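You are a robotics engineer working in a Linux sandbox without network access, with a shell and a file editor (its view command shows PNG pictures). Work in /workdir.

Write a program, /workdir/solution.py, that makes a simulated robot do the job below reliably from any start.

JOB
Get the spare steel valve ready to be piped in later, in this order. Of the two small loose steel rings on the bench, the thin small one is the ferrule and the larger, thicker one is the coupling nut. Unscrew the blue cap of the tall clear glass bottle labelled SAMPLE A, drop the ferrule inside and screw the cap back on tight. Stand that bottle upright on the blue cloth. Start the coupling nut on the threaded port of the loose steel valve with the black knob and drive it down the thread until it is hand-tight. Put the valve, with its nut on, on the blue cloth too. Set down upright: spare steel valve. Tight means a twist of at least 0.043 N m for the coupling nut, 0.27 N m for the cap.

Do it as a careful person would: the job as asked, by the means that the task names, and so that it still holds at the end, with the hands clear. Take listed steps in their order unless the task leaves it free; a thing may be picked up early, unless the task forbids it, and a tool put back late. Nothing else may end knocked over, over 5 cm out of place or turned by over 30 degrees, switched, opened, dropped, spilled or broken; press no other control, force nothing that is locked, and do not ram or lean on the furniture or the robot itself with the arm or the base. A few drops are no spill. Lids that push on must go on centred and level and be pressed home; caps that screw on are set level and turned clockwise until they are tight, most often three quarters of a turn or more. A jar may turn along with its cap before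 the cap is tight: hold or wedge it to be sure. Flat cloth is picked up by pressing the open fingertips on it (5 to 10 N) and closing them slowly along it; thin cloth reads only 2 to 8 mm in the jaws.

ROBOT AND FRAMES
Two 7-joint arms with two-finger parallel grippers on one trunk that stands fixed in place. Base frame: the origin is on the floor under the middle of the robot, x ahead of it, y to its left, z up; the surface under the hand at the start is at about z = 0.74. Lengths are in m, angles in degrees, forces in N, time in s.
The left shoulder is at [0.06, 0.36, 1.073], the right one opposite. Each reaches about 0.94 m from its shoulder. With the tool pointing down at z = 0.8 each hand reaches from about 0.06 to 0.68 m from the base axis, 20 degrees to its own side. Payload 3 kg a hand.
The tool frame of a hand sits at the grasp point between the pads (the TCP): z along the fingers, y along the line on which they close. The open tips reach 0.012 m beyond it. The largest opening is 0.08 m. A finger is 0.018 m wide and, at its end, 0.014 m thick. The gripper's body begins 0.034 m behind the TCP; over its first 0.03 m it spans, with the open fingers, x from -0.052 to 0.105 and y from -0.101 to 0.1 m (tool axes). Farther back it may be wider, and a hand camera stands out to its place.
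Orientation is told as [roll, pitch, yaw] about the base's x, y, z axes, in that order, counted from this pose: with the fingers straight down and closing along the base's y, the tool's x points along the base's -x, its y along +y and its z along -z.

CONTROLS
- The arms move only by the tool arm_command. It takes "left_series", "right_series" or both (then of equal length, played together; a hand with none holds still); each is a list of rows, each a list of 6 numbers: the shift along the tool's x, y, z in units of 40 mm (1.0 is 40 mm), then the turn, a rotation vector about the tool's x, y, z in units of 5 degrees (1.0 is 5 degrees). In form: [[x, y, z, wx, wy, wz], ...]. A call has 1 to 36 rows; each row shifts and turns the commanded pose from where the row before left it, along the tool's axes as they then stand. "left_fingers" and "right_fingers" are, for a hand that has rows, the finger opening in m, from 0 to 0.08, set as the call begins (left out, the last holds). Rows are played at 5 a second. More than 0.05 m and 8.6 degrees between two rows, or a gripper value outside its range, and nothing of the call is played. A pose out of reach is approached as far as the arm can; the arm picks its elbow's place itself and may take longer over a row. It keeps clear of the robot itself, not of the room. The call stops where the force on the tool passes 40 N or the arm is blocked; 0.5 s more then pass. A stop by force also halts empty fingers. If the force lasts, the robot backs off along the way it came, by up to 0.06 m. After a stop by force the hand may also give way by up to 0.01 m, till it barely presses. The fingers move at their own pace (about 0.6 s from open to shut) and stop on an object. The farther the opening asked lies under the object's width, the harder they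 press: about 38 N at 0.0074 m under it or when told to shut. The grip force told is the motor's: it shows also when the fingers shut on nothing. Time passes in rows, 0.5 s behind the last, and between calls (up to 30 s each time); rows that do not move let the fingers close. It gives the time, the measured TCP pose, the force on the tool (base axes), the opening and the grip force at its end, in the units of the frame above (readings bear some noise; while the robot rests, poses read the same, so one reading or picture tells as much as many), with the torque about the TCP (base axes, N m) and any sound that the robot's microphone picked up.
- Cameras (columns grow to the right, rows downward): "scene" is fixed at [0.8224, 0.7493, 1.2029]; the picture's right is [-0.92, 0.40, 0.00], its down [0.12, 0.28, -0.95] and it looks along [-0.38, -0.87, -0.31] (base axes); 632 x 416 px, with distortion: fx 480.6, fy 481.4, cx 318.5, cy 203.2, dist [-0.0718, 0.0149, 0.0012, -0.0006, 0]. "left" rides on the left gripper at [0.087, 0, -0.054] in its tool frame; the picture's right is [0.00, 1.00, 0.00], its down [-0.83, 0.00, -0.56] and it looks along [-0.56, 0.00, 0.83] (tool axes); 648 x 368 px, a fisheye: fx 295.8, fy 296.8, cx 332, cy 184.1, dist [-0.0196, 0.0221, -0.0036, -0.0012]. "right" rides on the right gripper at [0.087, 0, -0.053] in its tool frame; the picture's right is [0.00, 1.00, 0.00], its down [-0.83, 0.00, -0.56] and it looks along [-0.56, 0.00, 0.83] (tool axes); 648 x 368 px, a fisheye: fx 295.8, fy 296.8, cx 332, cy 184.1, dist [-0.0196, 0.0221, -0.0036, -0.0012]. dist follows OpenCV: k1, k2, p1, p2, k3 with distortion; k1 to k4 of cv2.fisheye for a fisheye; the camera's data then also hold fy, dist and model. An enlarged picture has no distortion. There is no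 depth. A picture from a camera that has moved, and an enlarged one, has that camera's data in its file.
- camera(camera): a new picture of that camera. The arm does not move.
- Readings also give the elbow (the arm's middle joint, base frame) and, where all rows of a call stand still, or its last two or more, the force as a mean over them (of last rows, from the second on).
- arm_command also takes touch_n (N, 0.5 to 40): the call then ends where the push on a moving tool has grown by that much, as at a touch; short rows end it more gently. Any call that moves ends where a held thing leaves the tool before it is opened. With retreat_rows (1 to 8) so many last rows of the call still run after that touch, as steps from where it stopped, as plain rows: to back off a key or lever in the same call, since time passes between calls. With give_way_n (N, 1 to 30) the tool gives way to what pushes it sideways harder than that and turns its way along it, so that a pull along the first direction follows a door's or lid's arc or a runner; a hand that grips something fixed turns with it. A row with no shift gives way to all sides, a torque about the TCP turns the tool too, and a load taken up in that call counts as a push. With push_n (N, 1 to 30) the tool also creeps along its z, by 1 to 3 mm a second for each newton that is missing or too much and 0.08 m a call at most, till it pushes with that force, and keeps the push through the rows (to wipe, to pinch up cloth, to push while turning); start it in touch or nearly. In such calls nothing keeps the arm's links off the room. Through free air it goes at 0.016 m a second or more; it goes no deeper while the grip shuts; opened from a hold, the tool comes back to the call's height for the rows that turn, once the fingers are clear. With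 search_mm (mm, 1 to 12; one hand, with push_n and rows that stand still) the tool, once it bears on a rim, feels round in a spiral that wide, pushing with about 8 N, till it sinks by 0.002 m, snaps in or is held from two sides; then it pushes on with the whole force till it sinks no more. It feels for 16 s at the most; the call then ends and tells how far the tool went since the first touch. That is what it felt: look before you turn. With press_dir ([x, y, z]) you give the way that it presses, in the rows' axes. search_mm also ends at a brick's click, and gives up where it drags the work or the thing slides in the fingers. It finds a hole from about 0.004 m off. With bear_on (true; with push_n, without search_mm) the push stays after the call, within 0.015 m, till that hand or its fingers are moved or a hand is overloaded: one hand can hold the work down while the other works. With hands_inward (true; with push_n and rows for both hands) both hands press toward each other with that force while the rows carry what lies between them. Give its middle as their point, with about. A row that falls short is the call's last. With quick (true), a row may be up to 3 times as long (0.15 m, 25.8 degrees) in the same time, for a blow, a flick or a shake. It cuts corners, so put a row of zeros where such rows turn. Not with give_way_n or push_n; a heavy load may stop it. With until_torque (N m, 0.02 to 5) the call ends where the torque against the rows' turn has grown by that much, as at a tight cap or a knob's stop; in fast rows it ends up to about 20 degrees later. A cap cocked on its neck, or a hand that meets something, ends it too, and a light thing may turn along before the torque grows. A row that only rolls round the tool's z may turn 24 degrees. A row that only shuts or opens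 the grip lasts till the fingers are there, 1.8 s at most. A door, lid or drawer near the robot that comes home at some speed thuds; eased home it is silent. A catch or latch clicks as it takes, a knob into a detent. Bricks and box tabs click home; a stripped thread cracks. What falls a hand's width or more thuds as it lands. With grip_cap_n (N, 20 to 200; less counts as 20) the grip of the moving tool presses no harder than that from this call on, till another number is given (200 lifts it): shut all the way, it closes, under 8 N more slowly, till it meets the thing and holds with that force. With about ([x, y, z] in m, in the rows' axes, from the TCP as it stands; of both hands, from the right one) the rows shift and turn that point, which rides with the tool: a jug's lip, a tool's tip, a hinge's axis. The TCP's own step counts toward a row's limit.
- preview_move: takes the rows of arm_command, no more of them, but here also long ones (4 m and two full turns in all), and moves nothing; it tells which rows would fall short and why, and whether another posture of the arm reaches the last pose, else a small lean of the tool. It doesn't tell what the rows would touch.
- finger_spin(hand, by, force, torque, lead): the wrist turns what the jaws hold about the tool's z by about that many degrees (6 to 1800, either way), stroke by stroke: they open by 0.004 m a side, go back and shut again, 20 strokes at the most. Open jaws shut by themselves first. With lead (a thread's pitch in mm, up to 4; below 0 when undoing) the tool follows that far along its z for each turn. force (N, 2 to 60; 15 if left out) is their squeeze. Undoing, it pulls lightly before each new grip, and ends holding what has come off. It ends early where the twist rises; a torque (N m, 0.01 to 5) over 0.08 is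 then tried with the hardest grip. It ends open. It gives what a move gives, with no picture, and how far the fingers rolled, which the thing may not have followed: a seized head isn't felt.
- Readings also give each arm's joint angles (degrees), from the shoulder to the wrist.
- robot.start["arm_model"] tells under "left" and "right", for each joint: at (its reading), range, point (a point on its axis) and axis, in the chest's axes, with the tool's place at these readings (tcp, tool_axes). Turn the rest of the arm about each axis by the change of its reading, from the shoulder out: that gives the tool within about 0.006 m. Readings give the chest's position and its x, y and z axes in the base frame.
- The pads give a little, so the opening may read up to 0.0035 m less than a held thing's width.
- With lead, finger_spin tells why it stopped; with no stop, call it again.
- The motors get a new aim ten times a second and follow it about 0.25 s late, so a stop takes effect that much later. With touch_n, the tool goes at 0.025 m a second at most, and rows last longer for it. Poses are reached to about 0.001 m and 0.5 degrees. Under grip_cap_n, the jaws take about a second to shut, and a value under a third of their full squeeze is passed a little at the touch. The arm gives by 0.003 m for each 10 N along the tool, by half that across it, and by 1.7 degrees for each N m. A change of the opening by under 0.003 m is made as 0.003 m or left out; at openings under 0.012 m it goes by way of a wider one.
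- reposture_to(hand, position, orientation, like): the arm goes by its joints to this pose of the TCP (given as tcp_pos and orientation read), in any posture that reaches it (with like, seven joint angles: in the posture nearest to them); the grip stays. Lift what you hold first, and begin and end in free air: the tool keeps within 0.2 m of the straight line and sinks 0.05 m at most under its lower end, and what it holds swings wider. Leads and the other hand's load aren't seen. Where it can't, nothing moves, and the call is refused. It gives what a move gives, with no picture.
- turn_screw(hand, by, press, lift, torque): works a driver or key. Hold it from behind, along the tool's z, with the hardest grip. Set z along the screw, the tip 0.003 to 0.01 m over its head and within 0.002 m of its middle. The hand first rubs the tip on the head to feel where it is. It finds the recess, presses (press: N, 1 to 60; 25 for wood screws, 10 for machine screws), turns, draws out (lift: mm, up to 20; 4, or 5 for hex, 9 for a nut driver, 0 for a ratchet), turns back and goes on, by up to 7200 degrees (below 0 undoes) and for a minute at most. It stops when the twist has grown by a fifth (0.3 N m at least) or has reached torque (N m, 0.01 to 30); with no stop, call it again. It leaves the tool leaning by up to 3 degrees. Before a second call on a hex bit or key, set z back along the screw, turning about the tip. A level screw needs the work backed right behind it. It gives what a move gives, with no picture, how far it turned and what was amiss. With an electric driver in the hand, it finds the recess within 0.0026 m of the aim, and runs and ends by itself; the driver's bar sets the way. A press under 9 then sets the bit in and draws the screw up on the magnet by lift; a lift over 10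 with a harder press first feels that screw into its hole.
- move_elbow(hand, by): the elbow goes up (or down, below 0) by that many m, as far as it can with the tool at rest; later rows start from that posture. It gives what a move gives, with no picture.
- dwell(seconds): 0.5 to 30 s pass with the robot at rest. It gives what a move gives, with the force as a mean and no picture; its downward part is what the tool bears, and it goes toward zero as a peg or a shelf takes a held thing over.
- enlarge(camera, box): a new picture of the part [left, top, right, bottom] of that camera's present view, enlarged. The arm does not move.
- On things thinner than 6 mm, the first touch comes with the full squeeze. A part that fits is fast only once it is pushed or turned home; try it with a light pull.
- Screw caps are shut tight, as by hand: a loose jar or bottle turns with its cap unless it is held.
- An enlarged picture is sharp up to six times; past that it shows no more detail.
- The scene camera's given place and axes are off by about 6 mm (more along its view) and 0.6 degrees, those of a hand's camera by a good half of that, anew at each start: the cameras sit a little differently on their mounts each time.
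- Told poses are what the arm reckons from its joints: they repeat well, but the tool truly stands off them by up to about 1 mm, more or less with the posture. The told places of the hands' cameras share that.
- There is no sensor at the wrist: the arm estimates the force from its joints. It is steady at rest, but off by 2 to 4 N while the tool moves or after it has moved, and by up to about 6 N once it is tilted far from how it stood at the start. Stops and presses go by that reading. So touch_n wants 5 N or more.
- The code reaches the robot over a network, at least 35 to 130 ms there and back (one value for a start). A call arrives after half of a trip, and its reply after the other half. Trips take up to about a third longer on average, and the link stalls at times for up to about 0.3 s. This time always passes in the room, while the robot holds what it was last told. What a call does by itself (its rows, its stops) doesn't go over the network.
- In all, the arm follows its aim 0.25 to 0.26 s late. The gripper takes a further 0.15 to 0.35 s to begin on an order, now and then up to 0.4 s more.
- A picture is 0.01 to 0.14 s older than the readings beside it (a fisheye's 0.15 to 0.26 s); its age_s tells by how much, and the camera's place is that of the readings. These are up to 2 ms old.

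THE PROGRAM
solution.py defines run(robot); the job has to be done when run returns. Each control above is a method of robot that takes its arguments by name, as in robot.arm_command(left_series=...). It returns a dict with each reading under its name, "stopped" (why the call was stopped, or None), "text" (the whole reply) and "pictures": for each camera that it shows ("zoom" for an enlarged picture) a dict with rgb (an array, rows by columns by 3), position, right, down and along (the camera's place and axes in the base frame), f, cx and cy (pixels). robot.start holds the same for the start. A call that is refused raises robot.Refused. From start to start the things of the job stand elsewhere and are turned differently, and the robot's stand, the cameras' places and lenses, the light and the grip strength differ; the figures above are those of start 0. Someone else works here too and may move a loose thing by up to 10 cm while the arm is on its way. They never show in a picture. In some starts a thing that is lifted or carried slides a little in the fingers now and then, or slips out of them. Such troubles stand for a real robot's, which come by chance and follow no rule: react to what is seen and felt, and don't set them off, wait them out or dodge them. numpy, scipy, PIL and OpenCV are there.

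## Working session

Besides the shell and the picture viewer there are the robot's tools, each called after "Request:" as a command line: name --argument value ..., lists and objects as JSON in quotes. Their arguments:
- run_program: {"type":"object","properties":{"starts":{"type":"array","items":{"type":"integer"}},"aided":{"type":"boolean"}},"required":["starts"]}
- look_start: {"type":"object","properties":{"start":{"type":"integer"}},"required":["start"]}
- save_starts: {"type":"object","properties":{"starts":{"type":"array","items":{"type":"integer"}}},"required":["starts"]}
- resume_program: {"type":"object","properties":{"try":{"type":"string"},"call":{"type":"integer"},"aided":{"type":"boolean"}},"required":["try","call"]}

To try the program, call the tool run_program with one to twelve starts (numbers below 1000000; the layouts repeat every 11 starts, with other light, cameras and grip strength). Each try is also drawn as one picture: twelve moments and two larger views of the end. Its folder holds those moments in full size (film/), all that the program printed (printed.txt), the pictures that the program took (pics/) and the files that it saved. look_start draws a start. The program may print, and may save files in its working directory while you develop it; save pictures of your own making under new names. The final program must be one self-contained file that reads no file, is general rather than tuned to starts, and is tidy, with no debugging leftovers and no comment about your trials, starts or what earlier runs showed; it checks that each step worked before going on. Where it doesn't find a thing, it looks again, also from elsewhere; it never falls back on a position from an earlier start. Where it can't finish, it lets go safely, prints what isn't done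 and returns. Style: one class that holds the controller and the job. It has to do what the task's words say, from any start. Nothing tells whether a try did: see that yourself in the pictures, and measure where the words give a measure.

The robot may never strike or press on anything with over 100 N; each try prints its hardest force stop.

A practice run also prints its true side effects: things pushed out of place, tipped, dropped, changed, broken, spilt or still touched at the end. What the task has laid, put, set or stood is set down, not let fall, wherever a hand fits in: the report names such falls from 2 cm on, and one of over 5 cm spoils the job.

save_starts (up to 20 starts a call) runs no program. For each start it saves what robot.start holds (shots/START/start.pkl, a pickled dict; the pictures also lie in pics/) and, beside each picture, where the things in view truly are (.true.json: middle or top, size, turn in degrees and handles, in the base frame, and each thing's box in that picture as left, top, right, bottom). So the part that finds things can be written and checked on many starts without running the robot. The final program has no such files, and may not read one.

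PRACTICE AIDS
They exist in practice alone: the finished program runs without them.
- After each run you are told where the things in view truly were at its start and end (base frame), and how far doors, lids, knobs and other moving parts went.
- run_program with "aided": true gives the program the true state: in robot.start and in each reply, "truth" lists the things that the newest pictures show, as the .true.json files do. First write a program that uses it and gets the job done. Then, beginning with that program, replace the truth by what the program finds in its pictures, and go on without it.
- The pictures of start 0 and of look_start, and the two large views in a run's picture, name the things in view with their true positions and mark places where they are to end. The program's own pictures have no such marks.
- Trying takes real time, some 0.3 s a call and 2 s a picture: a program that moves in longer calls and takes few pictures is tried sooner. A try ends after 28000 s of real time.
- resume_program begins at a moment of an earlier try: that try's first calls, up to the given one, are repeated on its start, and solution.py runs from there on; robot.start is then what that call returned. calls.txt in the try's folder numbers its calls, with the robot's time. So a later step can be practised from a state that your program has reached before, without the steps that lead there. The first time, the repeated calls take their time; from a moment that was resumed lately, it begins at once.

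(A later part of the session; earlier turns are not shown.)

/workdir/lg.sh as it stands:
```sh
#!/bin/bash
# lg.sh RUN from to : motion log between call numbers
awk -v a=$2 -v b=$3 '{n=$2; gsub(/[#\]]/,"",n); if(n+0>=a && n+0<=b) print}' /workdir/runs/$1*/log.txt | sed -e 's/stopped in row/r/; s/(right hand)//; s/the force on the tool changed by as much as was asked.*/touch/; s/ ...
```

Request:
run_program --starts '[22,23,24,25,26,27,28,29,30,31,32]' --aided true

```text
start 22: the program ran to its end; ended at 800 s after 457 calls; force stops 0; side effects: none; picture: runs/026_start22/film.png
truly, at the start (base frame, m): lab bottle middle [0.595, -0.219, 0.808], turned 124.0 degrees; steel ferrule middle [0.782, -0.204, 0.744], turned -31.0 degrees; wiping cloth middle [0.417, 0.148, 0.741], its own corners [[0.294, 0.274, 0.741], [0.29, 0.035, 0.741], [0.531, 0.028, 0.741], [0.536, 0.267, 0.741]], 100% lying open; spare angle valve middle [0.468, -0.358, 0.79], turned -130.0 degrees; cap middle [0.595, -0.219, 0.869], turned 124.0 degrees; slit foam collar middle [0.765, -0.386, 0.907]; foam pad middle [0.762, -0.384, 0.882]; ultrasonic cleaner lid middle [0.762, -0.396, 0.867], turned to -0.0 degrees (shut 0.0, open 100.0); front organiser lid middle [0.697, 0.277, 0.896], turned to -0.0 degrees (shut 0.0, open 100.0); marker pen middle [0.655, 0.025, 0.749], turned -82.0 degrees; spare valve knob middle [0.501, -0.314, 0.764], turned to -0.0 degrees (shut 0.0, open 180.0); soapy water tray middle [0.578, -0.4, 0.761], turned -90.0 degrees; blank flange middle [0.752, 0.199, 0.834], turned 30.0 degrees; second organiser lid middle [0.754, 0.277, 0.896], turned to -0.0 degrees (shut 0.0, open 100.0); flange clamp middle [0.798, 0.192, 0.836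], turned -90.0 degrees; ultrasonic cleaner start key middle [0.754, -0.293, 0.815], slid to -0.0 (shut 0.0, open 0.002)
truly, at the end (base frame, m): lab bottle middle [0.469, 0.201, 0.809], turned 112.0 degrees; steel ferrule middle [0.468, 0.199, 0.75], turned 161.0 degrees; wiping cloth middle [0.417, 0.148, 0.741], its own corners [[0.294, 0.274, 0.741], [0.29, 0.035, 0.741], [0.531, 0.028, 0.741], [0.536, 0.267, 0.741]], 100% lying open; spare angle valve middle [0.359, 0.116, 0.791], turned 115.0 degrees; slit foam collar middle [0.765, -0.386, 0.907]; soapy water tray middle [0.578, -0.4, 0.761], turned -90.0 degrees; foam pad middle [0.762, -0.384, 0.882]; ultrasonic cleaner lid middle [0.762, -0.396, 0.867], turned to -0.0 degrees (shut 0.0, open 100.0); cap middle [0.469, 0.201, 0.869], turned 50.0 degrees; lid middle [0.59, 0.44, 0.829], turned -90.0 degrees; lid middle [0.59, 0.36, 0.829], turned -90.0 degrees; ultrasonic cleaner start key middle [0.754, -0.293, 0.815], slid to -0.0 (shut 0.0, open 0.002); lab thermometer middle [0.31, -0.55, 0.745], turned -90.0 degrees; silica gel jar middle [0.59, 0.44, 0.786], turned -90.0 degrees; measuring jug middle [0.64, -0.65, 0.812], turned -70.0 degrees; ultrasonic cleaner middle [0.771, -0.394, 0.802], turned -91.0 degrees
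truly, parts that move: ultrasonic cleaner lid turns from 0 (shut) to 100 (open) degrees: -0 at the start, -0 to -0 on the way, -0 at the end; front organiser lid turns from 0 (shut) to 100 (open) degrees: -0 at the start, -0 to -0 on the way, -0 at the end; spare valve knob turns from 0 (shut) to 180 (open) degrees: -0 at the start, -0 to -0 on the way, 0 at the end; second organiser lid turns from 0 (shut) to 100 (open) degrees: -0 at the start, -0 to -0 on the way, -0 at the end; ultrasonic cleaner start key slides from 0 (shut) to 2 (open) mm: -0 at the start, -0 to -0 on the way, -0 at the end; lower rod holder slides from 0 (shut) to 170 (open) mm: 0 at the start, 0 to 0 on the way, 0 at the end; lower rod holder bolt turns from 0 (shut) to 360 (open) degrees: 0 at the start, 0 to 0 on the way, 0 at the end; third organiser lid turns from 0 (shut) to 100 (open) degrees: -0 at the start, -0 to -0 on the way, -0 at the end
Done.

start 23: the program ran to its end; ended at 739 s after 413 calls; force stops 0; side effects: none; picture: runs/026_start23/film.png
truly, at the start (base frame, m): lab bottle middle [0.49, -0.218, 0.808], turned -128.0 degrees; steel ferrule middle [0.853, -0.144, 0.744], turned 164.0 degrees; wiping cloth middle [0.367, 0.098, 0.741], its own corners [[0.244, 0.224, 0.741], [0.24, -0.015, 0.741], [0.481, -0.022, 0.741], [0.486, 0.217, 0.741]], 100% lying open; spare angle valve middle [0.39, -0.497, 0.79], turned -39.0 degrees; centring ring middle [0.646, 0.123, 0.832], turned 70.0 degrees; front organiser lid middle [0.647, 0.227, 0.896], turned to -0.0 degrees (shut 0.0, open 100.0); second organiser lid middle [0.704, 0.227, 0.896], turned to -0.0 degrees (shut 0.0, open 100.0); blank flange middle [0.702, 0.149, 0.834], turned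 30.0 degrees; centring ring middle [0.644, 0.175, 0.832], turned 30.0 degrees; third organiser lid middle [0.761, 0.227, 0.896], turned to -0.0 degrees (shut 0.0, open 100.0); blank flange middle [0.703, 0.201, 0.834], turned -10.0 degrees; spare valve knob middle [0.346, -0.465, 0.764], turned to -0.0 degrees (shut 0.0, open 180.0); slit foam collar middle [0.715, -0.436, 0.907]; centring ring middle [0.646, 0.227, 0.832], turned -10.0 degrees; hose nozzle middle [0.815, 0.149, 0.851], turned 30.0 degrees; rear organiser lid middle [0.818, 0.227, 0.896], turned to -0.0 degrees (shut 0.0, open 100.0)
truly, at the end (base frame, m): lab bottle middle [0.421, 0.151, 0.809], turned -135.0 degrees; steel ferrule middle [0.42, 0.152, 0.75], turned 154.0 degrees; wiping cloth middle [0.367, 0.098, 0.741], its own corners [[0.244, 0.224, 0.741], [0.24, -0.015, 0.741], [0.481, -0.022, 0.741], [0.486, 0.217, 0.741]], 100% lying open; spare angle valve middle [0.323, 0.054, 0.791], turned 99.0 degrees; slit foam collar middle [0.715, -0.436, 0.907]; foam pad middle [0.712, -0.434, 0.882]; ultrasonic cleaner lid middle [0.712, -0.446, 0.867], turned to -0.0 degrees (shut 0.0, open 100.0); soapy water tray middle [0.528, -0.45, 0.761], turned -90.0 degrees; lid middle [0.54, 0.39, 0.829], turned -90.0 degrees; ultrasonic cleaner start key middle [0.704, -0.343, 0.815], slid to -0.0 (shut 0.0, open 0.002); lid middle [0.54, 0.31, 0.829], turned -90.0 degrees; cap middle [0.421, 0.151, 0.87], turned -179.0 degrees; silica gel jar middle [0.54, 0.39, 0.786], turned -90.0 degrees; ultrasonic cleaner middle [0.721, -0.444, 0.802], turned -91.0 degrees; silica sand jar middle [0.54, 0.31, 0.786], turned -90.0 degrees
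truly, parts that move: front organiser lid turns from 0 (shut) to 100 (open) degrees: -0 at the start, -0 to -0 on the way, -0 at the end; second organiser lid turns from 0 (shut) to 100 (open) degrees: -0 at the start, -0 to -0 on the way, -0 at the end; third organiser lid turns from 0 (shut) to 100 (open) degrees: -0 at the start, -0 to -0 on the way, -0 at the end; spare valve knob turns from 0 (shut) to 180 (open) degrees: -0 at the start, -0 to -0 on the way, 0 at the end; rear organiser lid turns from 0 (shut) to 100 (open) degrees: -0 at the start, -0 to -0 on the way, -0 at the end; ultrasonic cleaner lid turns from 0 (shut) to 100 (open) degrees: -0 at the start, -0 to -0 on the way, -0 at the end; ultrasonic cleaner start key slides from 0 (shut) to 2 (open) mm: -0 at the start, -0 to -0 on the way, -0 at the end; lower rod holder slides from 0 (shut) to 170 (open) mm: 0 at the start, 0 to 0 on the way, 0 at the end
Done.

start 24: the program ran to its end; ended at 747 s after 424 calls; force stops 0; side effects: none; picture: runs/026_start24/film.png
truly, at the start (base frame, m): lab bottle middle [0.513, -0.234, 0.808], turned -14.0 degrees; steel ferrule middle [0.726, -0.148, 0.744], turned -108.0 degrees; wiping cloth middle [0.367, 0.098, 0.741], its own corners [[0.245, 0.224, 0.741], [0.24, -0.015, 0.741], [0.481, -0.022, 0.741], [0.486, 0.217, 0.741]], 100% lying open; spare angle valve middle [0.309, -0.197, 0.79], turned -144.0 degrees; front organiser lid middle [0.647, 0.227, 0.896], turned to -0.0 degrees (shut 0.0, open 100.0); second organiser lid middle [0.704, 0.227, 0.896], turned to -0.0 degrees (shut 0.0, open 100.0); third organiser lid middle [0.761, 0.227, 0.896], turned to -0.0 degrees (shut 0.0, open 100.0); rear organiser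 lid middle [0.818, 0.227, 0.896], turned to -0.0 degrees (shut 0.0, open 100.0); blank flange middle [0.702, 0.149, 0.834], turned 30.0 degrees; blank flange middle [0.704, 0.201, 0.834], turned -10.0 degrees; flange clamp jaw middle [0.769, 0.142, 0.836], turned to -0.0 degrees (shut 0.0, open 110.0); blank flange middle [0.702, 0.253, 0.834], turned -50.0 degrees; flange clamp jaw middle [0.767, 0.23, 0.836], turned to -0.0 degrees (shut 0.0, open 110.0); cap middle [0.513, -0.234, 0.869], turned -14.0 degrees; blank flange middle [0.704, 0.305, 0.834], turned -90.0 degrees; lid middle [0.54, 0.31, 0.829], turned -90.0 degrees
truly, at the end (base frame, m): lab bottle middle [0.42, 0.152, 0.809], turned -23.0 degrees; steel ferrule middle [0.421, 0.161, 0.75], turned 118.0 degrees; wiping cloth middle [0.367, 0.098, 0.741], its own corners [[0.245, 0.224, 0.741], [0.24, -0.015, 0.741], [0.481, -0.022, 0.741], [0.486, 0.217, 0.741]], 100% lying open; spare angle valve middle [0.31, 0.068, 0.791], turned 121.0 degrees; slit foam collar middle [0.715, -0.437, 0.907]; foam pad middle [0.712, -0.434, 0.882]; ultrasonic cleaner lid middle [0.712, -0.446, 0.867], turned to -0.0 degrees (shut 0.0, open 100.0); soapy water tray middle [0.528, -0.45, 0.761], turned -90.0 degrees; lid middle [0.54, 0.39, 0.829], turned -90.0 degrees; ultrasonic cleaner start key middle [0.704, -0.343, 0.815], slid to -0.0 (shut 0.0, open 0.002); lid middle [0.54, 0.31, 0.829], turned -90.0 degrees; cap middle [0.42, 0.152, 0.87], turned -63.0 degrees; silica gel jar middle [0.54, 0.39, 0.786], turned -90.0 degrees; ultrasonic cleaner middle [0.721, -0.444, 0.802], turned -92.0 degrees; silica sand jar middle [0.54, 0.31, 0.786], turned -90.0 degrees; front organiser lid middle [0.647, 0.227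, 0.896], turned to -0.0 degrees (shut 0.0, open 100.0)
truly, parts that move: front organiser lid turns from 0 (shut) to 100 (open) degrees: -0 at the start, -0 to -0 on the way, -0 at the end; second organiser lid turns from 0 (shut) to 100 (open) degrees: -0 at the start, -0 to -0 on the way, -0 at the end; third organiser lid turns from 0 (shut) to 100 (open) degrees: -0 at the start, -0 to -0 on the way, -0 at the end; rear organiser lid turns from 0 (shut) to 100 (open) degrees: -0 at the start, -0 to -0 on the way, -0 at the end; flange clamp jaw turns from 0 (shut) to 110 (open) degrees: -0 at the start, -0 to -0 on the way, -0 at the end; flange clamp jaw turns from 0 (shut) to 110 (open) degrees: -0 at the start, -0 to -0 on the way, -0 at the end; ultrasonic cleaner lid turns from 0 (shut) to 100 (open) degrees: -0 at the start, -0 to -0 on the way, -0 at the end; ultrasonic cleaner start key slides from 0 (shut) to 2 (open) mm: -0 at the start, -0 to -0 on the way, -0 at the end
trouble 299 fit_nut the fingers did not come down beside the nut
Done.

start 25: the program ran to its end; ended at 689 s after 389 calls; force stops 0; side effects: none; picture: runs/026_start25/film.png
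truly, at the start (base frame, m): lab bottle middle [0.541, -0.294, 0.808], turned 100.0 degrees; steel ferrule middle [0.676, -0.379, 0.744], turned 121.0 degrees; wiping cloth middle [0.367, -0.002, 0.741], its own corners [[0.244, 0.124, 0.741], [0.24, -0.115, 0.741], [0.481, -0.122, 0.741], [0.486, 0.117, 0.741]], 100% lying open; spare angle valve middle [0.299, -0.269, 0.79], turned 68.0 degrees; cap middle [0.541, -0.294, 0.869], turned 100.0 degrees; slit foam collar middle [0.715, -0.536, 0.907]; foam pad middle [0.712, -0.534, 0.882]; ultrasonic cleaner lid middle [0.712, -0.546, 0.867], turned to -0.0 degrees (shut 0.0, open 100.0); soapy water tray middle [0.528, -0.55, 0.761], turned -90.0 degrees; ultrasonic cleaner start key middle [0.704, -0.443, 0.815], slid to -0.0 (shut 0.0, open 0.002); front organiser lid middle [0.647, 0.127, 0.896], turned to -0.0 degrees (shut 0.0, open 100.0); spare valve knob middle [0.281, -0.322, 0.764], turned to -0.0 degrees (shut 0.0, open 180.0)
truly, at the end (base frame, m): lab bottle middle [0.423, 0.044, 0.809], turned 96.0 degrees; wiping cloth middle [0.367, -0.002, 0.741], its own corners [[0.244, 0.124, 0.741], [0.24, -0.115, 0.741], [0.481, -0.122, 0.741], [0.486, 0.117, 0.741]], 100% lying open; spare angle valve middle [0.324, -0.054, 0.791], turned 147.0 degrees; slit foam collar middle [0.715, -0.536, 0.907]; foam pad middle [0.712, -0.534, 0.882]; ultrasonic cleaner start key middle [0.704, -0.443, 0.815], slid to -0.0 (shut 0.0, open 0.002); ultrasonic cleaner lid middle [0.712, -0.546, 0.867], turned to -0.0 degrees (shut 0.0, open 100.0); soapy water tray middle [0.528, -0.55, 0.761], turned -90.0 degrees; lid middle [0.54, 0.29, 0.829], turned -90.0 degrees; coupling nut middle [0.326, -0.052, 0.835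], turned 48.0 degrees; lid middle [0.54, 0.21, 0.829], turned -90.0 degrees; spare valve knob middle [0.371, -0.082, 0.764], turned to 0.0 degrees (shut 0.0, open 180.0); silica gel jar middle [0.54, 0.29, 0.786], turned -90.0 degrees; marker pen middle [0.605, -0.125, 0.749], turned -82.0 degrees
truly, parts that move: ultrasonic cleaner lid turns from 0 (shut) to 100 (open) degrees: -0 at the start, -0 to -0 on the way, -0 at the end; ultrasonic cleaner start key slides from 0 (shut) to 2 (open) mm: -0 at the start, -0 to -0 on the way, -0 at the end; front organiser lid turns from 0 (shut) to 100 (open) degrees: -0 at the start, -0 to -0 on the way, -0 at the end; spare valve knob turns from 0 (shut) to 180 (open) degrees: -0 at the start, -0 to -0 on the way, 0 at the end; second organiser lid turns from 0 (shut) to 100 (open) degrees: -0 at the start, -0 to -0 on the way, -0 at the end; third organiser lid turns from 0 (shut) to 100 (open) degrees: -0 at the start, -0 to -0 on the way, -0 at the end; rear organiser lid turns from 0 (shut) to 100 (open) degrees: -0 at the start, -0 to -0 on the way, -0 at the end; lower rod holder bolt turns from 0 (shut) to 360 (open) degrees: 0 at the start, 0 to 0 on the way, 0 at the end
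Done.

start 26: the program ran to its end; ended at 736 s after 408 calls; force stops 0; side effects: none; picture: runs/026_start26/film.png
truly, at the start (base frame, m): lab bottle middle [0.504, -0.075, 0.808], turned -55.0 degrees; steel ferrule middle [0.79, -0.121, 0.744], turned 159.0 degrees; wiping cloth middle [0.367, 0.098, 0.741], its own corners [[0.245, 0.224, 0.741], [0.24, -0.015, 0.741], [0.481, -0.022, 0.741], [0.486, 0.217, 0.741]], 100% lying open; spare angle valve middle [0.337, -0.397, 0.79], turned -48.0 degrees; cap middle [0.504, -0.075, 0.869], turned -55.0 degrees; front organiser lid middle [0.647, 0.227, 0.896], turned to -0.0 degrees (shut 0.0, open 100.0); lid middle [0.54, 0.31, 0.829], turned -90.0 degrees; slit foam collar middle [0.715, -0.437, 0.907]; second organiser lid middle [0.704, 0.227, 0.896], turned to -0.0 degrees (shut 0.0, open 100.0); marker pen middle [0.605, -0.025, 0.749], turned -82.0 degrees; foam pad middle [0.712, -0.434, 0.882]; ultrasonic cleaner lid middle [0.712, -0.446, 0.867], turned to -0.0 degrees (shut 0.0, open 100.0); silica sand jar middle [0.54, 0.31, 0.786], turned -90.0 degrees; spare valve knob middle [0.298, -0.358, 0.764], turned to -0.0 degrees (shut 0.0, open 180.0); third organiser lid middle [0.761, 0.227, 0.896], turned to -0.0 degrees (shut 0.0, open 100.0); soapy water tray middle [0.528, -0.45, 0.761], turned -90.0 degrees
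truly, at the end (base frame, m): lab bottle middle [0.42, 0.151, 0.809], turned -70.0 degrees; steel ferrule middle [0.425, 0.158, 0.75], turned -145.0 degrees; wiping cloth middle [0.367, 0.098, 0.741], its own corners [[0.245, 0.224, 0.741], [0.24, -0.015, 0.741], [0.481, -0.022, 0.741], [0.486, 0.217, 0.741]], 100% lying open; spare angle valve middle [0.321, 0.056, 0.791], turned 118.0 degrees; slit foam collar middle [0.715, -0.437, 0.907]; foam pad middle [0.712, -0.434, 0.882]; ultrasonic cleaner lid middle [0.712, -0.446, 0.867], turned to -0.0 degrees (shut 0.0, open 100.0); soapy water tray middle [0.528, -0.45, 0.761], turned -90.0 degrees; lid middle [0.54, 0.39, 0.829], turned -90.0 degrees; ultrasonic cleaner start key middle [0.704, -0.343, 0.815], slid to -0.0 (shut 0.0, open 0.002); lid middle [0.54, 0.31, 0.829], turned -90.0 degrees; cap middle [0.42, 0.151, 0.87], turned -112.0 degrees; ultrasonic cleaner middle [0.721, -0.444, 0.802], turned -92.0 degrees; silica gel jar middle [0.54, 0.39, 0.786], turned -90.0 degrees; silica sand jar middle [0.54, 0.31, 0.786], turned -90.0 degrees
truly, parts that move: front organiser lid turns from 0 (shut) to 100 (open) degrees: -0 at the start, -0 to -0 on the way, -0 at the end; second organiser lid turns from 0 (shut) to 100 (open) degrees: -0 at the start, -0 to -0 on the way, -0 at the end; ultrasonic cleaner lid turns from 0 (shut) to 100 (open) degrees: -0 at the start, -0 to -0 on the way, -0 at the end; spare valve knob turns from 0 (shut) to 180 (open) degrees: -0 at the start, -0 to -0 on the way, 0 at the end; third organiser lid turns from 0 (shut) to 100 (open) degrees: -0 at the start, -0 to -0 on the way, -0 at the end; ultrasonic cleaner start key slides from 0 (shut) to 2 (open) mm: -0 at the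 start, -0 to -0 on the way, -0 at the end; rear organiser lid turns from 0 (shut) to 100 (open) degrees: -0 at the start, -0 to -0 on the way, -0 at the end; tube furnace upper latch turns from 0 (shut) to 100 (open) degrees: 14 at the start, 14 to 14 on the way, 14 at the end
Done.

start 27: the program ran to its end; ended at 786 s after 481 calls; force stops 0; side effects: none; picture: runs/026_start27/film.png
truly, at the start (base frame, m): lab bottle middle [0.481, -0.086, 0.808], turned 137.0 degrees; steel ferrule middle [0.68, -0.129, 0.744], turned -20.0 degrees; wiping cloth middle [0.367, 0.098, 0.741], its own corners [[0.244, 0.224, 0.741], [0.24, -0.015, 0.741], [0.481, -0.022, 0.741], [0.486, 0.217, 0.741]], 100% lying open; spare angle valve middle [0.384, -0.412, 0.79], turned -170.0 degrees; cap middle [0.481, -0.086, 0.869], turned 137.0 degrees; slit foam collar middle [0.715, -0.436, 0.907]; foam pad middle [0.712, -0.434, 0.882]; ultrasonic cleaner lid middle [0.712, -0.446, 0.867], turned to -0.0 degrees (shut 0.0, open 100.0); ultrasonic cleaner start key middle [0.704, -0.343, 0.815], slid to -0.0 (shut 0.0, open 0.002); spare valve knob middle [0.438, -0.399, 0.764], turned to -0.0 degrees (shut 0.0, open 180.0); soapy water tray middle [0.528, -0.45, 0.761], turned -90.0 degrees; ultrasonic cleaner middle [0.721, -0.444, 0.802], turned -91.0 degrees; front organiser lid middle [0.647, 0.227, 0.896], turned to -0.0 degrees (shut 0.0, open 100.0); lower rod holder bolt middle [0.938, -0.451, 1.075], turned to 0.0 degrees (shut 0.0, open 360.0); lower rod holder middle [0.938, -0.488, 1.078], slid to 0.0 (shut 0.0, open 0.17); spare lead plug middle [0.734, -0.308, 0.748], turned -90.0 degrees
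truly, at the end (base frame, m): lab bottle middle [0.42, 0.151, 0.809], turned 129.0 degrees; steel ferrule middle [0.42, 0.15, 0.75], turned -33.0 degrees; wiping cloth middle [0.367, 0.098, 0.741], its own corners [[0.244, 0.224, 0.741], [0.24, -0.015, 0.741], [0.481, -0.022, 0.741], [0.486, 0.217, 0.741]], 100% lying open; spare angle valve middle [0.309, 0.067, 0.791], turned 121.0 degrees; slit foam collar middle [0.715, -0.436, 0.907]; foam pad middle [0.712, -0.434, 0.882]; ultrasonic cleaner lid middle [0.712, -0.446, 0.867], turned to -0.0 degrees (shut 0.0, open 100.0); soapy water tray middle [0.528, -0.45, 0.761], turned -90.0 degrees; lid middle [0.54, 0.39, 0.829], turned -90.0 degrees; ultrasonic cleaner start key middle [0.704, -0.343, 0.815], slid to -0.0 (shut 0.0, open 0.002); lid middle [0.54, 0.31, 0.829], turned -90.0 degrees; cap middle [0.42, 0.151, 0.87], turned 86.0 degrees; silica gel jar middle [0.54, 0.39, 0.786], turned -90.0 degrees; ultrasonic cleaner middle [0.721, -0.444, 0.802], turned -91.0 degrees; silica sand jar middle [0.54, 0.31, 0.786], turned -90.0 degrees
truly, parts that move: ultrasonic cleaner lid turns from 0 (shut) to 100 (open) degrees: -0 at the start, -0 to -0 on the way, -0 at the end; ultrasonic cleaner start key slides from 0 (shut) to 2 (open) mm: -0 at the start, -0 to -0 on the way, -0 at the end; spare valve knob turns from 0 (shut) to 180 (open) degrees: -0 at the start, -0 to -0 on the way, 0 at the end; front organiser lid turns from 0 (shut) to 100 (open) degrees: -0 at the start, -0 to -0 on the way, -0 at the end; lower rod holder bolt turns from 0 (shut) to 360 (open) degrees: 0 at the start, 0 to 0 on the way, 0 at the end; lower rod holder slides from 0 (shut) to 170 (open) mm: 0 at the start, 0 to 0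 on the way, 0 at the end; second organiser lid turns from 0 (shut) to 100 (open) degrees: -0 at the start, -0 to -0 on the way, -0 at the end; third organiser lid turns from 0 (shut) to 100 (open) degrees: -0 at the start, -0 to -0 on the way, -0 at the end
Done.

start 28: the program ran to its end; ended at 819 s after 483 calls; force stops 0; side effects: none; picture: runs/026_start28/film.png
truly, at the start (base frame, m): lab bottle middle [0.587, -0.384, 0.808], turned 0.0 degrees; steel ferrule middle [0.731, -0.294, 0.744], turned 78.0 degrees; wiping cloth middle [0.417, -0.052, 0.741], its own corners [[0.294, 0.074, 0.741], [0.29, -0.165, 0.741], [0.531, -0.172, 0.741], [0.536, 0.067, 0.741]], 100% lying open; spare angle valve middle [0.439, -0.269, 0.79], turned 6.0 degrees; cap middle [0.587, -0.384, 0.869], turned 0.0 degrees; front organiser lid middle [0.697, 0.077, 0.896], turned to -0.0 degrees (shut 0.0, open 100.0); second organiser lid middle [0.754, 0.077, 0.896], turned to -0.0 degrees (shut 0.0, open 100.0); lid middle [0.59, 0.16, 0.829], turned -90.0 degrees; spare valve knob middle [0.385, -0.278, 0.764], turned to -0.0 degrees (shut 0.0, open 180.0); third organiser lid middle [0.811, 0.077, 0.896], turned to -0.0 degrees (shut 0.0, open 100.0); lid middle [0.59, 0.24, 0.829], turned -90.0 degrees; silica sand jar middle [0.59, 0.16, 0.786], turned -90.0 degrees
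truly, at the end (base frame, m): lab bottle middle [0.469, -0.006, 0.809], turned -9.0 degrees; steel ferrule middle [0.471, -0.014, 0.75], turned -37.0 degrees; wiping cloth middle [0.417, -0.052, 0.741], its own corners [[0.294, 0.074, 0.741], [0.29, -0.165, 0.741], [0.531, -0.172, 0.741], [0.536, 0.067, 0.741]], 100% lying open; spare angle valve middle [0.358, -0.091, 0.791], turned 141.0 degrees; coupling nut middle [0.36, -0.089, 0.835], turned 109.0 degrees; spare valve knob middle [0.402, -0.123, 0.764], turned to 0.0 degrees (shut 0.0, open 180.0); cap middle [0.469, -0.006, 0.869], turned -53.0 degrees; slit foam collar middle [0.765, -0.587, 0.907]; ultrasonic cleaner start key middle [0.754, -0.493, 0.815], slid to -0.0 (shut 0.0, open 0.002); soapy water tray middle [0.578, -0.6, 0.761], turned -90.0 degrees; foam pad middle [0.762, -0.584, 0.882]; marker pen middle [0.655, -0.175, 0.749], turned -82.0 degrees
truly, parts that move: front organiser lid turns from 0 (shut) to 100 (open) degrees: -0 at the start, -0 to -0 on the way, -0 at the end; second organiser lid turns from 0 (shut) to 100 (open) degrees: -0 at the start, -0 to -0 on the way, -0 at the end; spare valve knob turns from 0 (shut) to 180 (open) degrees: -0 at the start, -0 to -0 on the way, 0 at the end; third organiser lid turns from 0 (shut) to 100 (open) degrees: -0 at the start, -0 to -0 on the way, -0 at the end; ultrasonic cleaner start key slides from 0 (shut) to 2 (open) mm: -0 at the start, -0 to -0 on the way, -0 at the end; ultrasonic cleaner lid turns from 0 (shut) to 100 (open) degrees: -0 at the start, -0 to -0 on the way, -0 at the end; rear organiser lid turns from 0 (shut) to 100 (open) degrees: -0 at the start, -0 to -0 on the way, -0 at the end; lower rod holder bolt turns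 from 0 (shut) to 360 (open) degrees: 0 at the start, 0 to 0 on the way, 0 at the end
Done.

start 29: the program ran to its end; ended at 695 s after 395 calls; force stops 0; side effects: none; picture: runs/026_start29/film.png
truly, at the start (base frame, m): lab bottle middle [0.544, -0.224, 0.808], turned 62.0 degrees; steel ferrule middle [0.725, -0.13, 0.744], turned -83.0 degrees; wiping cloth middle [0.367, 0.098, 0.741], its own corners [[0.244, 0.224, 0.741], [0.24, -0.015, 0.741], [0.481, -0.022, 0.741], [0.486, 0.217, 0.741]], 100% lying open; spare angle valve middle [0.393, -0.484, 0.79], turned 107.0 degrees; slit foam collar middle [0.715, -0.436, 0.907]; front organiser lid middle [0.647, 0.227, 0.896], turned to -0.0 degrees (shut 0.0, open 100.0); cap middle [0.544, -0.224, 0.869], turned 62.0 degrees; foam pad middle [0.712, -0.434, 0.882]; ultrasonic cleaner lid middle [0.712, -0.446, 0.867], turned to -0.0 degrees (shut 0.0, open 100.0); second organiser lid middle [0.704, 0.227, 0.896], turned to -0.0 degrees (shut 0.0, open 100.0); soapy water tray middle [0.528, -0.45, 0.761], turned -90.0 degrees; third organiser lid middle [0.761, 0.227, 0.896], turned to -0.0 degrees (shut 0.0, open 100.0); marker pen middle [0.605, -0.025, 0.749], turned -82.0 degrees; spare valve knob middle [0.412, -0.536, 0.764], turned to -0.0 degrees (shut 0.0, open 180.0); ultrasonic cleaner start key middle [0.704, -0.343, 0.815], slid to -0.0 (shut 0.0, open 0.002); lid middle [0.54, 0.31, 0.829], turned -90.0 degrees
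truly, at the end (base frame, m): lab bottle middle [0.422, 0.152, 0.809], turned 49.0 degrees; steel ferrule middle [0.42, 0.152, 0.75], turned -99.0 degrees; wiping cloth middle [0.367, 0.098, 0.741], its own corners [[0.244, 0.224, 0.741], [0.24, -0.015, 0.741], [0.481, -0.022, 0.741], [0.486, 0.217, 0.741]], 100% lying open; spare angle valve middle [0.322, 0.054, 0.791], turned 119.0 degrees; slit foam collar middle [0.715, -0.436, 0.907]; foam pad middle [0.712, -0.434, 0.882]; ultrasonic cleaner lid middle [0.712, -0.446, 0.867], turned to -0.0 degrees (shut 0.0, open 100.0); soapy water tray middle [0.528, -0.45, 0.761], turned -90.0 degrees; lid middle [0.54, 0.39, 0.829], turned -90.0 degrees; ultrasonic cleaner start key middle [0.704, -0.343, 0.815], slid to -0.0 (shut 0.0, open 0.002); lid middle [0.54, 0.31, 0.829], turned -90.0 degrees; cap middle [0.422, 0.151, 0.87], turned 0.0 degrees; ultrasonic cleaner middle [0.721, -0.444, 0.802], turned -91.0 degrees; silica gel jar middle [0.54, 0.39, 0.786], turned -90.0 degrees; silica sand jar middle [0.54, 0.31, 0.786], turned -90.0 degrees
truly, parts that move: front organiser lid turns from 0 (shut) to 100 (open) degrees: -0 at the start, -0 to -0 on the way, -0 at the end; ultrasonic cleaner lid turns from 0 (shut) to 100 (open) degrees: -0 at the start, -0 to -0 on the way, -0 at the end; second organiser lid turns from 0 (shut) to 100 (open) degrees: -0 at the start, -0 to -0 on the way, -0 at the end; third organiser lid turns from 0 (shut) to 100 (open) degrees: -0 at the start, -0 to -0 on the way, -0 at the end; spare valve knob turns from 0 (shut) to 180 (open) degrees: -0 at the start, -0 to -0 on the way, 0 at the end; ultrasonic cleaner start key slides from 0 (shut) to 2 (open) mm: -0 at the start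, -0 to -0 on the way, -0 at the end; lower rod holder bolt turns from 0 (shut) to 360 (open) degrees: 0 at the start, 0 to 0 on the way, 0 at the end; lower rod holder slides from 0 (shut) to 170 (open) mm: 0 at the start, 0 to 0 on the way, 0 at the end
Done.

start 30: the program ran to its end; ended at 477 s after 273 calls; force stops 0; side effects: none; picture: runs/026_start30/film.png
truly, at the start (base frame, m): lab bottle middle [0.555, -0.252, 0.808], turned -169.0 degrees; steel ferrule middle [0.787, -0.148, 0.744], turned 24.0 degrees; wiping cloth middle [0.417, 0.148, 0.741], its own corners [[0.294, 0.274, 0.741], [0.29, 0.035, 0.741], [0.531, 0.028, 0.741], [0.536, 0.267, 0.741]], 100% lying open; spare angle valve middle [0.434, -0.324, 0.79], turned -104.0 degrees; front organiser lid middle [0.697, 0.277, 0.896], turned to -0.0 degrees (shut 0.0, open 100.0); second organiser lid middle [0.754, 0.277, 0.896], turned to -0.0 degrees (shut 0.0, open 100.0); cap middle [0.555, -0.252, 0.869], turned -169.0 degrees; third organiser lid middle [0.811, 0.277, 0.896], turned to -0.0 degrees (shut 0.0, open 100.0); slit foam collar middle [0.765, -0.386, 0.907]; foam pad middle [0.762, -0.384, 0.882]; ultrasonic cleaner lid middle [0.762, -0.396, 0.867], turned to -0.0 degrees (shut 0.0, open 100.0); rear organiser lid middle [0.868, 0.277, 0.896], turned to -0.0 degrees (shut 0.0, open 100.0); centring ring middle [0.694, 0.329, 0.832], turned -50.0 degrees; flange clamp jaw middle [0.817, 0.28, 0.836], turned to -0.0 degrees (shut 0.0, open 110.0); lid middle [0.59, 0.36, 0.829], turned -90.0 degrees; soapy water tray middle [0.578, -0.4, 0.761], turned -90.0 degrees
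truly, at the end (base frame, m): lab bottle middle [0.469, 0.199, 0.809], turned 172.0 degrees; steel ferrule middle [0.468, 0.199, 0.75], turned 12.0 degrees; wiping cloth middle [0.417, 0.148, 0.741], its own corners [[0.294, 0.274, 0.741], [0.29, 0.035, 0.741], [0.531, 0.028, 0.741], [0.536, 0.267, 0.741]], 100% lying open; spare angle valve middle [0.434, -0.324, 0.79], turned -104.0 degrees; spare valve knob middle [0.445, -0.27, 0.764], turned to -0.0 degrees (shut 0.0, open 180.0); slit foam collar middle [0.765, -0.386, 0.907]; soapy water tray middle [0.578, -0.4, 0.761], turned -90.0 degrees; foam pad middle [0.762, -0.384, 0.882]; ultrasonic cleaner lid middle [0.762, -0.396, 0.867], turned to -0.0 degrees (shut 0.0, open 100.0); cap middle [0.469, 0.199, 0.87], turned 135.0 degrees; lid middle [0.59, 0.44, 0.829], turned -90.0 degrees; lid middle [0.59, 0.36, 0.829], turned -90.0 degrees; ultrasonic cleaner start key middle [0.754, -0.293, 0.815], slid to -0.0 (shut 0.0, open 0.002); lab thermometer middle [0.31, -0.55, 0.745], turned -90.0 degrees; silica gel jar middle [0.59, 0.44, 0.786], turned -90.0 degrees; measuring jug middle [0.64, -0.65, 0.812], turned -70.0 degrees
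truly, parts that move: front organiser lid turns from 0 (shut) to 100 (open) degrees: -0 at the start, -0 to -0 on the way, -0 at the end; second organiser lid turns from 0 (shut) to 100 (open) degrees: -0 at the start, -0 to -0 on the way, -0 at the end; third organiser lid turns from 0 (shut) to 100 (open) degrees: -0 at the start, -0 to -0 on the way, -0 at the end; ultrasonic cleaner lid turns from 0 (shut) to 100 (open) degrees: -0 at the start, -0 to -0 on the way, -0 at the end; rear organiser lid turns from 0 (shut) to 100 (open) degrees: -0 at the start, -0 to -0 on the way, -0 at the end; flange clamp jaw turns from 0 (shut) to 110 (open) degrees: -0 at the start, -0 to -0 on the way, -0 at the end; ultrasonic cleaner start key slides from 0 (shut) to 2 (open) mm: -0 at the start, -0 to -0 on the way, -0 at the end; spare valve knob turns from 0 (shut) to 180 (open) degrees: -0 at the start, -0 to -0 on the way, -0 at the end
trouble 230 fetch_nut the right hand was held up (stopped in row 5 (right hand): the held thing left the tool; the commanded pose is
trouble 251 fetch_nut the nut is out of reach
trouble 258 fetch_nut the nut is out of reach
trouble 265 fetch_nut the nut is out of reach
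Stopped: the nut is out of reach. Not done: get the nut within reach; take hold of the valve; screw the nut onto the valve; stand the valve on the cloth; check that the bottle is still on the cloth.

start 31: the program ran to its end; ended at 502 s after 261 calls; force stops 0; side effects: reagent bottle/cap is still touched; picture: runs/026_start31/film.png
truly, at the start (base frame, m): lab bottle middle [0.54, -0.239, 0.808], turned 30.0 degrees; steel ferrule middle [0.707, -0.332, 0.744], turned -38.0 degrees; wiping cloth middle [0.417, 0.048, 0.741], its own corners [[0.294, 0.174, 0.741], [0.29, -0.065, 0.741], [0.531, -0.072, 0.741], [0.536, 0.167, 0.741]], 100% lying open; spare angle valve middle [0.348, -0.418, 0.79], turned -37.0 degrees; cap middle [0.54, -0.239, 0.869], turned 30.0 degrees; front organiser lid middle [0.697, 0.177, 0.896], turned to -0.0 degrees (shut 0.0, open 100.0); second organiser lid middle [0.754, 0.177, 0.896], turned to -0.0 degrees (shut 0.0, open 100.0); spare valve knob middle [0.303, -0.387, 0.764], turned to -0.0 degrees (shut 0.0, open 180.0); marker pen middle [0.655, -0.075, 0.749], turned -82.0 degrees; lid middle [0.59, 0.26, 0.829], turned -90.0 degrees
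truly, at the end (base frame, m): lab bottle middle [0.452, -0.363, 1.035], turned 2.0 degrees; steel ferrule middle [0.452, -0.364, 0.976], turned 12.0 degrees; wiping cloth middle [0.417, 0.048, 0.741], its own corners [[0.294, 0.174, 0.741], [0.29, -0.065, 0.741], [0.531, -0.072, 0.741], [0.536, 0.167, 0.741]], 100% lying open; spare angle valve middle [0.348, -0.418, 0.79], turned -37.0 degrees; cap middle [0.452, -0.363, 1.096], turned -44.0 degrees; spare valve knob middle [0.303, -0.387, 0.764], turned to -0.0 degrees (shut 0.0, open 180.0); slit foam collar middle [0.765, -0.487, 0.907]; soapy water tray middle [0.578, -0.5, 0.761], turned -90.0 degrees; foam pad middle [0.762, -0.484, 0.882]; ultrasonic cleaner lid middle [0.762, -0.496, 0.867], turned to -0.0 degrees (shut 0.0, open 100.0); lid middle [0.59, 0.34, 0.829], turned -90.0 degrees; ultrasonic cleaner start key middle [0.754, -0.393, 0.815], slid to -0.0 (shut 0.0, open 0.002); lid middle [0.59, 0.26, 0.829], turned -90.0 degrees
truly, parts that move: front organiser lid turns from 0 (shut) to 100 (open) degrees: -0 at the start, -0 to -0 on the way, -0 at the end; second organiser lid turns from 0 (shut) to 100 (open) degrees: -0 at the start, -0 to -0 on the way, -0 at the end; spare valve knob turns from 0 (shut) to 180 (open) degrees: -0 at the start, -0 to -0 on the way, -0 at the end; ultrasonic cleaner lid turns from 0 (shut) to 100 (open) degrees: -0 at the start, -0 to -0 on the way, -0 at the end; ultrasonic cleaner start key slides from 0 (shut) to 2 (open) mm: -0 at the start, -0 to -0 on the way, -0 at the end; third organiser lid turns from 0 (shut) to 100 (open) degrees: -0 at the start, -0 to -0 on the way, -0 at the end; lower rod holder bolt turns from 0 (shut) to 360 (open) degrees: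 0 at the start, 0 to 0 on the way, 0 at the end; lower rod holder slides from 0 (shut) to 170 (open) mm: 0 at the start, 0 to 0 on the way, 0 at the end
trouble 132 drop_ferrule the right hand was held up (stopped in row 19 (right hand): the held thing left the tool; the commanded pose i
trouble 229 stand_bottle the bottle found nothing to stand on
Stopped: the right hand fell short. Not done: stand the bottle on the cloth; get the nut within reach; take hold of the valve; screw the nut onto the valve; stand the valve on the cloth; check that the bottle is still on the cloth.

start 32: the program ran to its end; ended at 819 s after 455 calls; force stops 0; side effects: none; picture: runs/026_start32/film.png
truly, at the start (base frame, m): lab bottle middle [0.592, -0.28, 0.808], turned 124.0 degrees; steel ferrule middle [0.81, -0.155, 0.744], turned -2.0 degrees; wiping cloth middle [0.467, 0.098, 0.741], its own corners [[0.344, 0.224, 0.741], [0.34, -0.015, 0.741], [0.581, -0.022, 0.741], [0.586, 0.217, 0.741]], 100% lying open; spare angle valve middle [0.378, -0.392, 0.79], turned -173.0 degrees; cap middle [0.592, -0.28, 0.869], turned 124.0 degrees; front organiser lid middle [0.747, 0.227, 0.896], turned to -0.0 degrees (shut 0.0, open 100.0); spare valve knob middle [0.432, -0.382, 0.764], turned to -0.0 degrees (shut 0.0, open 180.0); second organiser lid middle [0.804, 0.227, 0.896], turned to -0.0 degrees (shut 0.0, open 100.0); marker pen middle [0.705, -0.025, 0.749], turned -82.0 degrees; third organiser lid middle [0.861, 0.227, 0.896], turned to -0.0 degrees (shut 0.0, open 100.0)
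truly, at the end (base frame, m): lab bottle middle [0.518, 0.141, 0.809], turned 112.0 degrees; steel ferrule middle [0.516, 0.141, 0.75], turned -11.0 degrees; wiping cloth middle [0.467, 0.098, 0.741], its own corners [[0.344, 0.224, 0.741], [0.34, -0.015, 0.741], [0.581, -0.022, 0.741], [0.586, 0.217, 0.741]], 100% lying open; spare angle valve middle [0.419, 0.042, 0.791], turned 142.0 degrees; soapy water tray middle [0.628, -0.45, 0.761], turned -90.0 degrees; slit foam collar middle [0.815, -0.436, 0.907]; foam pad middle [0.812, -0.434, 0.882]; lid middle [0.64, 0.39, 0.829], turned -90.0 degrees; ultrasonic cleaner lid middle [0.812, -0.446, 0.867], turned to -0.0 degrees (shut 0.0, open 100.0); lab thermometer middle [0.36, -0.6, 0.745], turned -90.0 degrees; cap middle [0.518, 0.141, 0.87], turned 72.0 degrees
truly, parts that move: front organiser lid turns from 0 (shut) to 100 (open) degrees: -0 at the start, -0 to -0 on the way, -0 at the end; spare valve knob turns from 0 (shut) to 180 (open) degrees: -0 at the start, -0 to -0 on the way, 0 at the end; second organiser lid turns from 0 (shut) to 100 (open) degrees: -0 at the start, -0 to -0 on the way, -0 at the end; third organiser lid turns from 0 (shut) to 100 (open) degrees: -0 at the start, -0 to -0 on the way, -0 at the end; ultrasonic cleaner lid turns from 0 (shut) to 100 (open) degrees: -0 at the start, -0 to -0 on the way, -0 at the end; ultrasonic cleaner start key slides from 0 (shut) to 2 (open) mm: -0 at the start, -0 to -0 on the way, -0 at the end; flange clamp jaw turns from 0 (shut) to 110 (open) degrees: -0 at the start, -0 to -0 on the way, -0 at the end; flange clamp jaw turns from 0 (shut) to 110 (open) degrees: -0 at the start, -0 to -0 on the way, -0 at the end
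trouble 337 fit_nut the right hand was held up (stopped in row 7 (right hand): the held thing left the tool; the commanded pose is
Done.
```

```bash
cd /workdir; ./lg.sh 026_start30 213 258 215 | grep -v "^\[[0-9]* #[0-9]*\]    R 2[0-9] \|CAND" | head -50
```

```text
[399 #216]    R 18 {'fingers': 0.08} [0.4168,0.1479,0.9909] [0.3,30.2,155.1] F [-0.2,1.0,2.4] Tz 0.16 w 0.0794  
[400 #218] DUMP stand_bottle
[400 #218] STEP fetch_nut 752
[400 #219] GRASP nut (array([ 0.899,-0.164, 0.755]),'turn',150,'lean',40,'short',0.0,'crowd',0.04)
[405 #220]    R 19 {'fingers': 0.08} [0.8565,-0.1521,0.808] [-0.1,40.0,162.8] F [-0.7,-0.2,2.2] Tz 0.48 w 0.0794  
[406 #222] SIGHT nut pic 37 [0.82] [ 0.8986 -0.1652] moved [-0.4 -1.2] true ([0.9,-0.165,0.748],0)
[410 #223]    R 7 {'touch_n': 8,'fingers': 0.06} [0.8986,-0.1653,0.7611] [-0.2,39.9,163.2] F [-1.7,1.5,1.8] Tz 0.27 w 0.0594  
[412 #224]    R 7 {'touch_n': 5} [0.8991,-0.1652,0.7563] [-0.2,40.0,163.2] F [-0.8,1.5,2.9] Tz 0.28 w 0.0594 STOP r 5 : touch
[412 #225]    R 1  [0.8982,-0.1652,0.7572] [0.2,40.1,163.0] F [-1.2,1.9,1.6] Tz 0.14 w 0.0594  
[414 #226]    R 3 {'fingers': 0.0} [0.8983,-0.1652,0.7574] [0.2,40.1,163.0] F [-0.7,1.5,1.0] Tz 0.09 w 0.0315  
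[415 #228] INHAND pick nut pic 38 (array([-4.6, 0.2, 8.4]),'tilt',0) 0.0315
[415 #228] PLACE nut [ 0.78  -0.148] 166 0.3
[417 #229]    R 2  [0.8981,-0.165,0.7669] [0.2,40.1,163.0] F [-0.4,1.2,2.1] Tz 0.31 w 0.0315  
[418 #230]    R 10  [0.8428,-0.1586,0.7677] [0.0,39.9,164.8] F [-1.0,1.3,2.3] Tz 0.12 w 0.0 STOP r 5 : the held thing left the tool; 
[418 #230] TROUBLE fetch_nut RuntimeError('the right hand was held up (r 5 : the held thing left the tool; 
[422 #232]    R 3 {'fingers': 0.05} [0.8427,-0.1583,0.7675] [0.0,39.8,164.7] F [-1.2,1.6,2.4] Tz 0.1 w 0.0504  
[423 #233]    R 4  [0.8115,-0.1501,0.806] [0.0,39.8,164.7] F [-0.4,0.7,1.6] Tz 0.14 w 0.0504  
[423 #233] STEP fetch_nut 787
[423 #234] GRASP nut (array([ 0.843,-0.158, 0.755]),'turn',150,'lean',14,'short',0.0,'crowd',0.02)
[426 #235]    R 14 {'fingers': 0.08} [0.826,-0.1533,0.8246] [-0.1,14.0,164.4] F [-1.6,1.8,2.0] Tz -0.04 w 0.0801  
[428 #237] SIGHT nut pic 39 [0.05] None moved None true ([0.93,-0.164,0.747],0)
[428 #238] NOT REACHED right [ 0.757 -0.18   0.99 ] 2 m and 9.0 degrees; no clear posture reaches the last pose from here; it does with the tool turned by [17.0,-25.0,0.0] degrees about the base axes)
[432 #241]    R 16 {'fingers': 0.08} [0.7577,-0.18,0.9896] [0.0,30.1,114.5] F [0.9,0.5,1.3] Tz 0.13 w 0.0801  
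[438 #245]    R 18 {'fingers': 0.08} [0.7572,-0.1801,0.9904] [-0.2,29.7,-165.8] F [-1.4,1.0,0.7] Tz 0.2 w 0.0801  
[439 #248] GRASP nut (array([ 0.922,-0.165, 0.755]),'turn',165,'lean',47,'short',np.float64(0.006),'crowd',0.16)
[443 #249]    R 12 {'fingers': 0.08} [0.8715,-0.1625,0.8023] [0.0,47.0,177.9] F [-1.4,2.5,1.6] Tz 0.22 w 0.0801  
[444 #251] SIGHT nut pic 42 [0.91] [ 0.9282 -0.164 ] moved [ 0.5 -0.7] true ([0.93,-0.164,0.747],0)
[444 #251] TROUBLE fetch_nut RuntimeError('the nut is out of reach')
[447 #253]    R 3 {'fingers': 0.08} [0.8714,-0.1626,0.8028] [-0.1,47.1,177.8] F [-0.2,2.6,1.4] Tz 0.32 w 0.0801  
[448 #254]    R 4  [0.8348,-0.1616,0.8368] [-0.2,47.2,177.8] F [-1.2,2.5,1.6] Tz 0.22 w 0.0801  
[448 #254] STEP fetch_nut 812
[448 #255] GRASP nut (array([ 0.922,-0.165, 0.755]),'turn',165,'lean',47,'short',np.float64(0.006),'crowd',0.16)
[451 #256]    R 12 {'fingers': 0.08} [0.8703,-0.1632,0.8044] [0.0,46.8,177.3] F [-0.3,1.4,2.0] Tz 0.32 w 0.0801  
[452 #258] SIGHT nut pic 43 [0.91] [ 0.9281 -0.164 ] moved [-0.1  0. ] true ([0.93,-0.164,0.747],0)
[452 #258] TROUBLE fetch_nut RuntimeError('the nut is out of reach')
```

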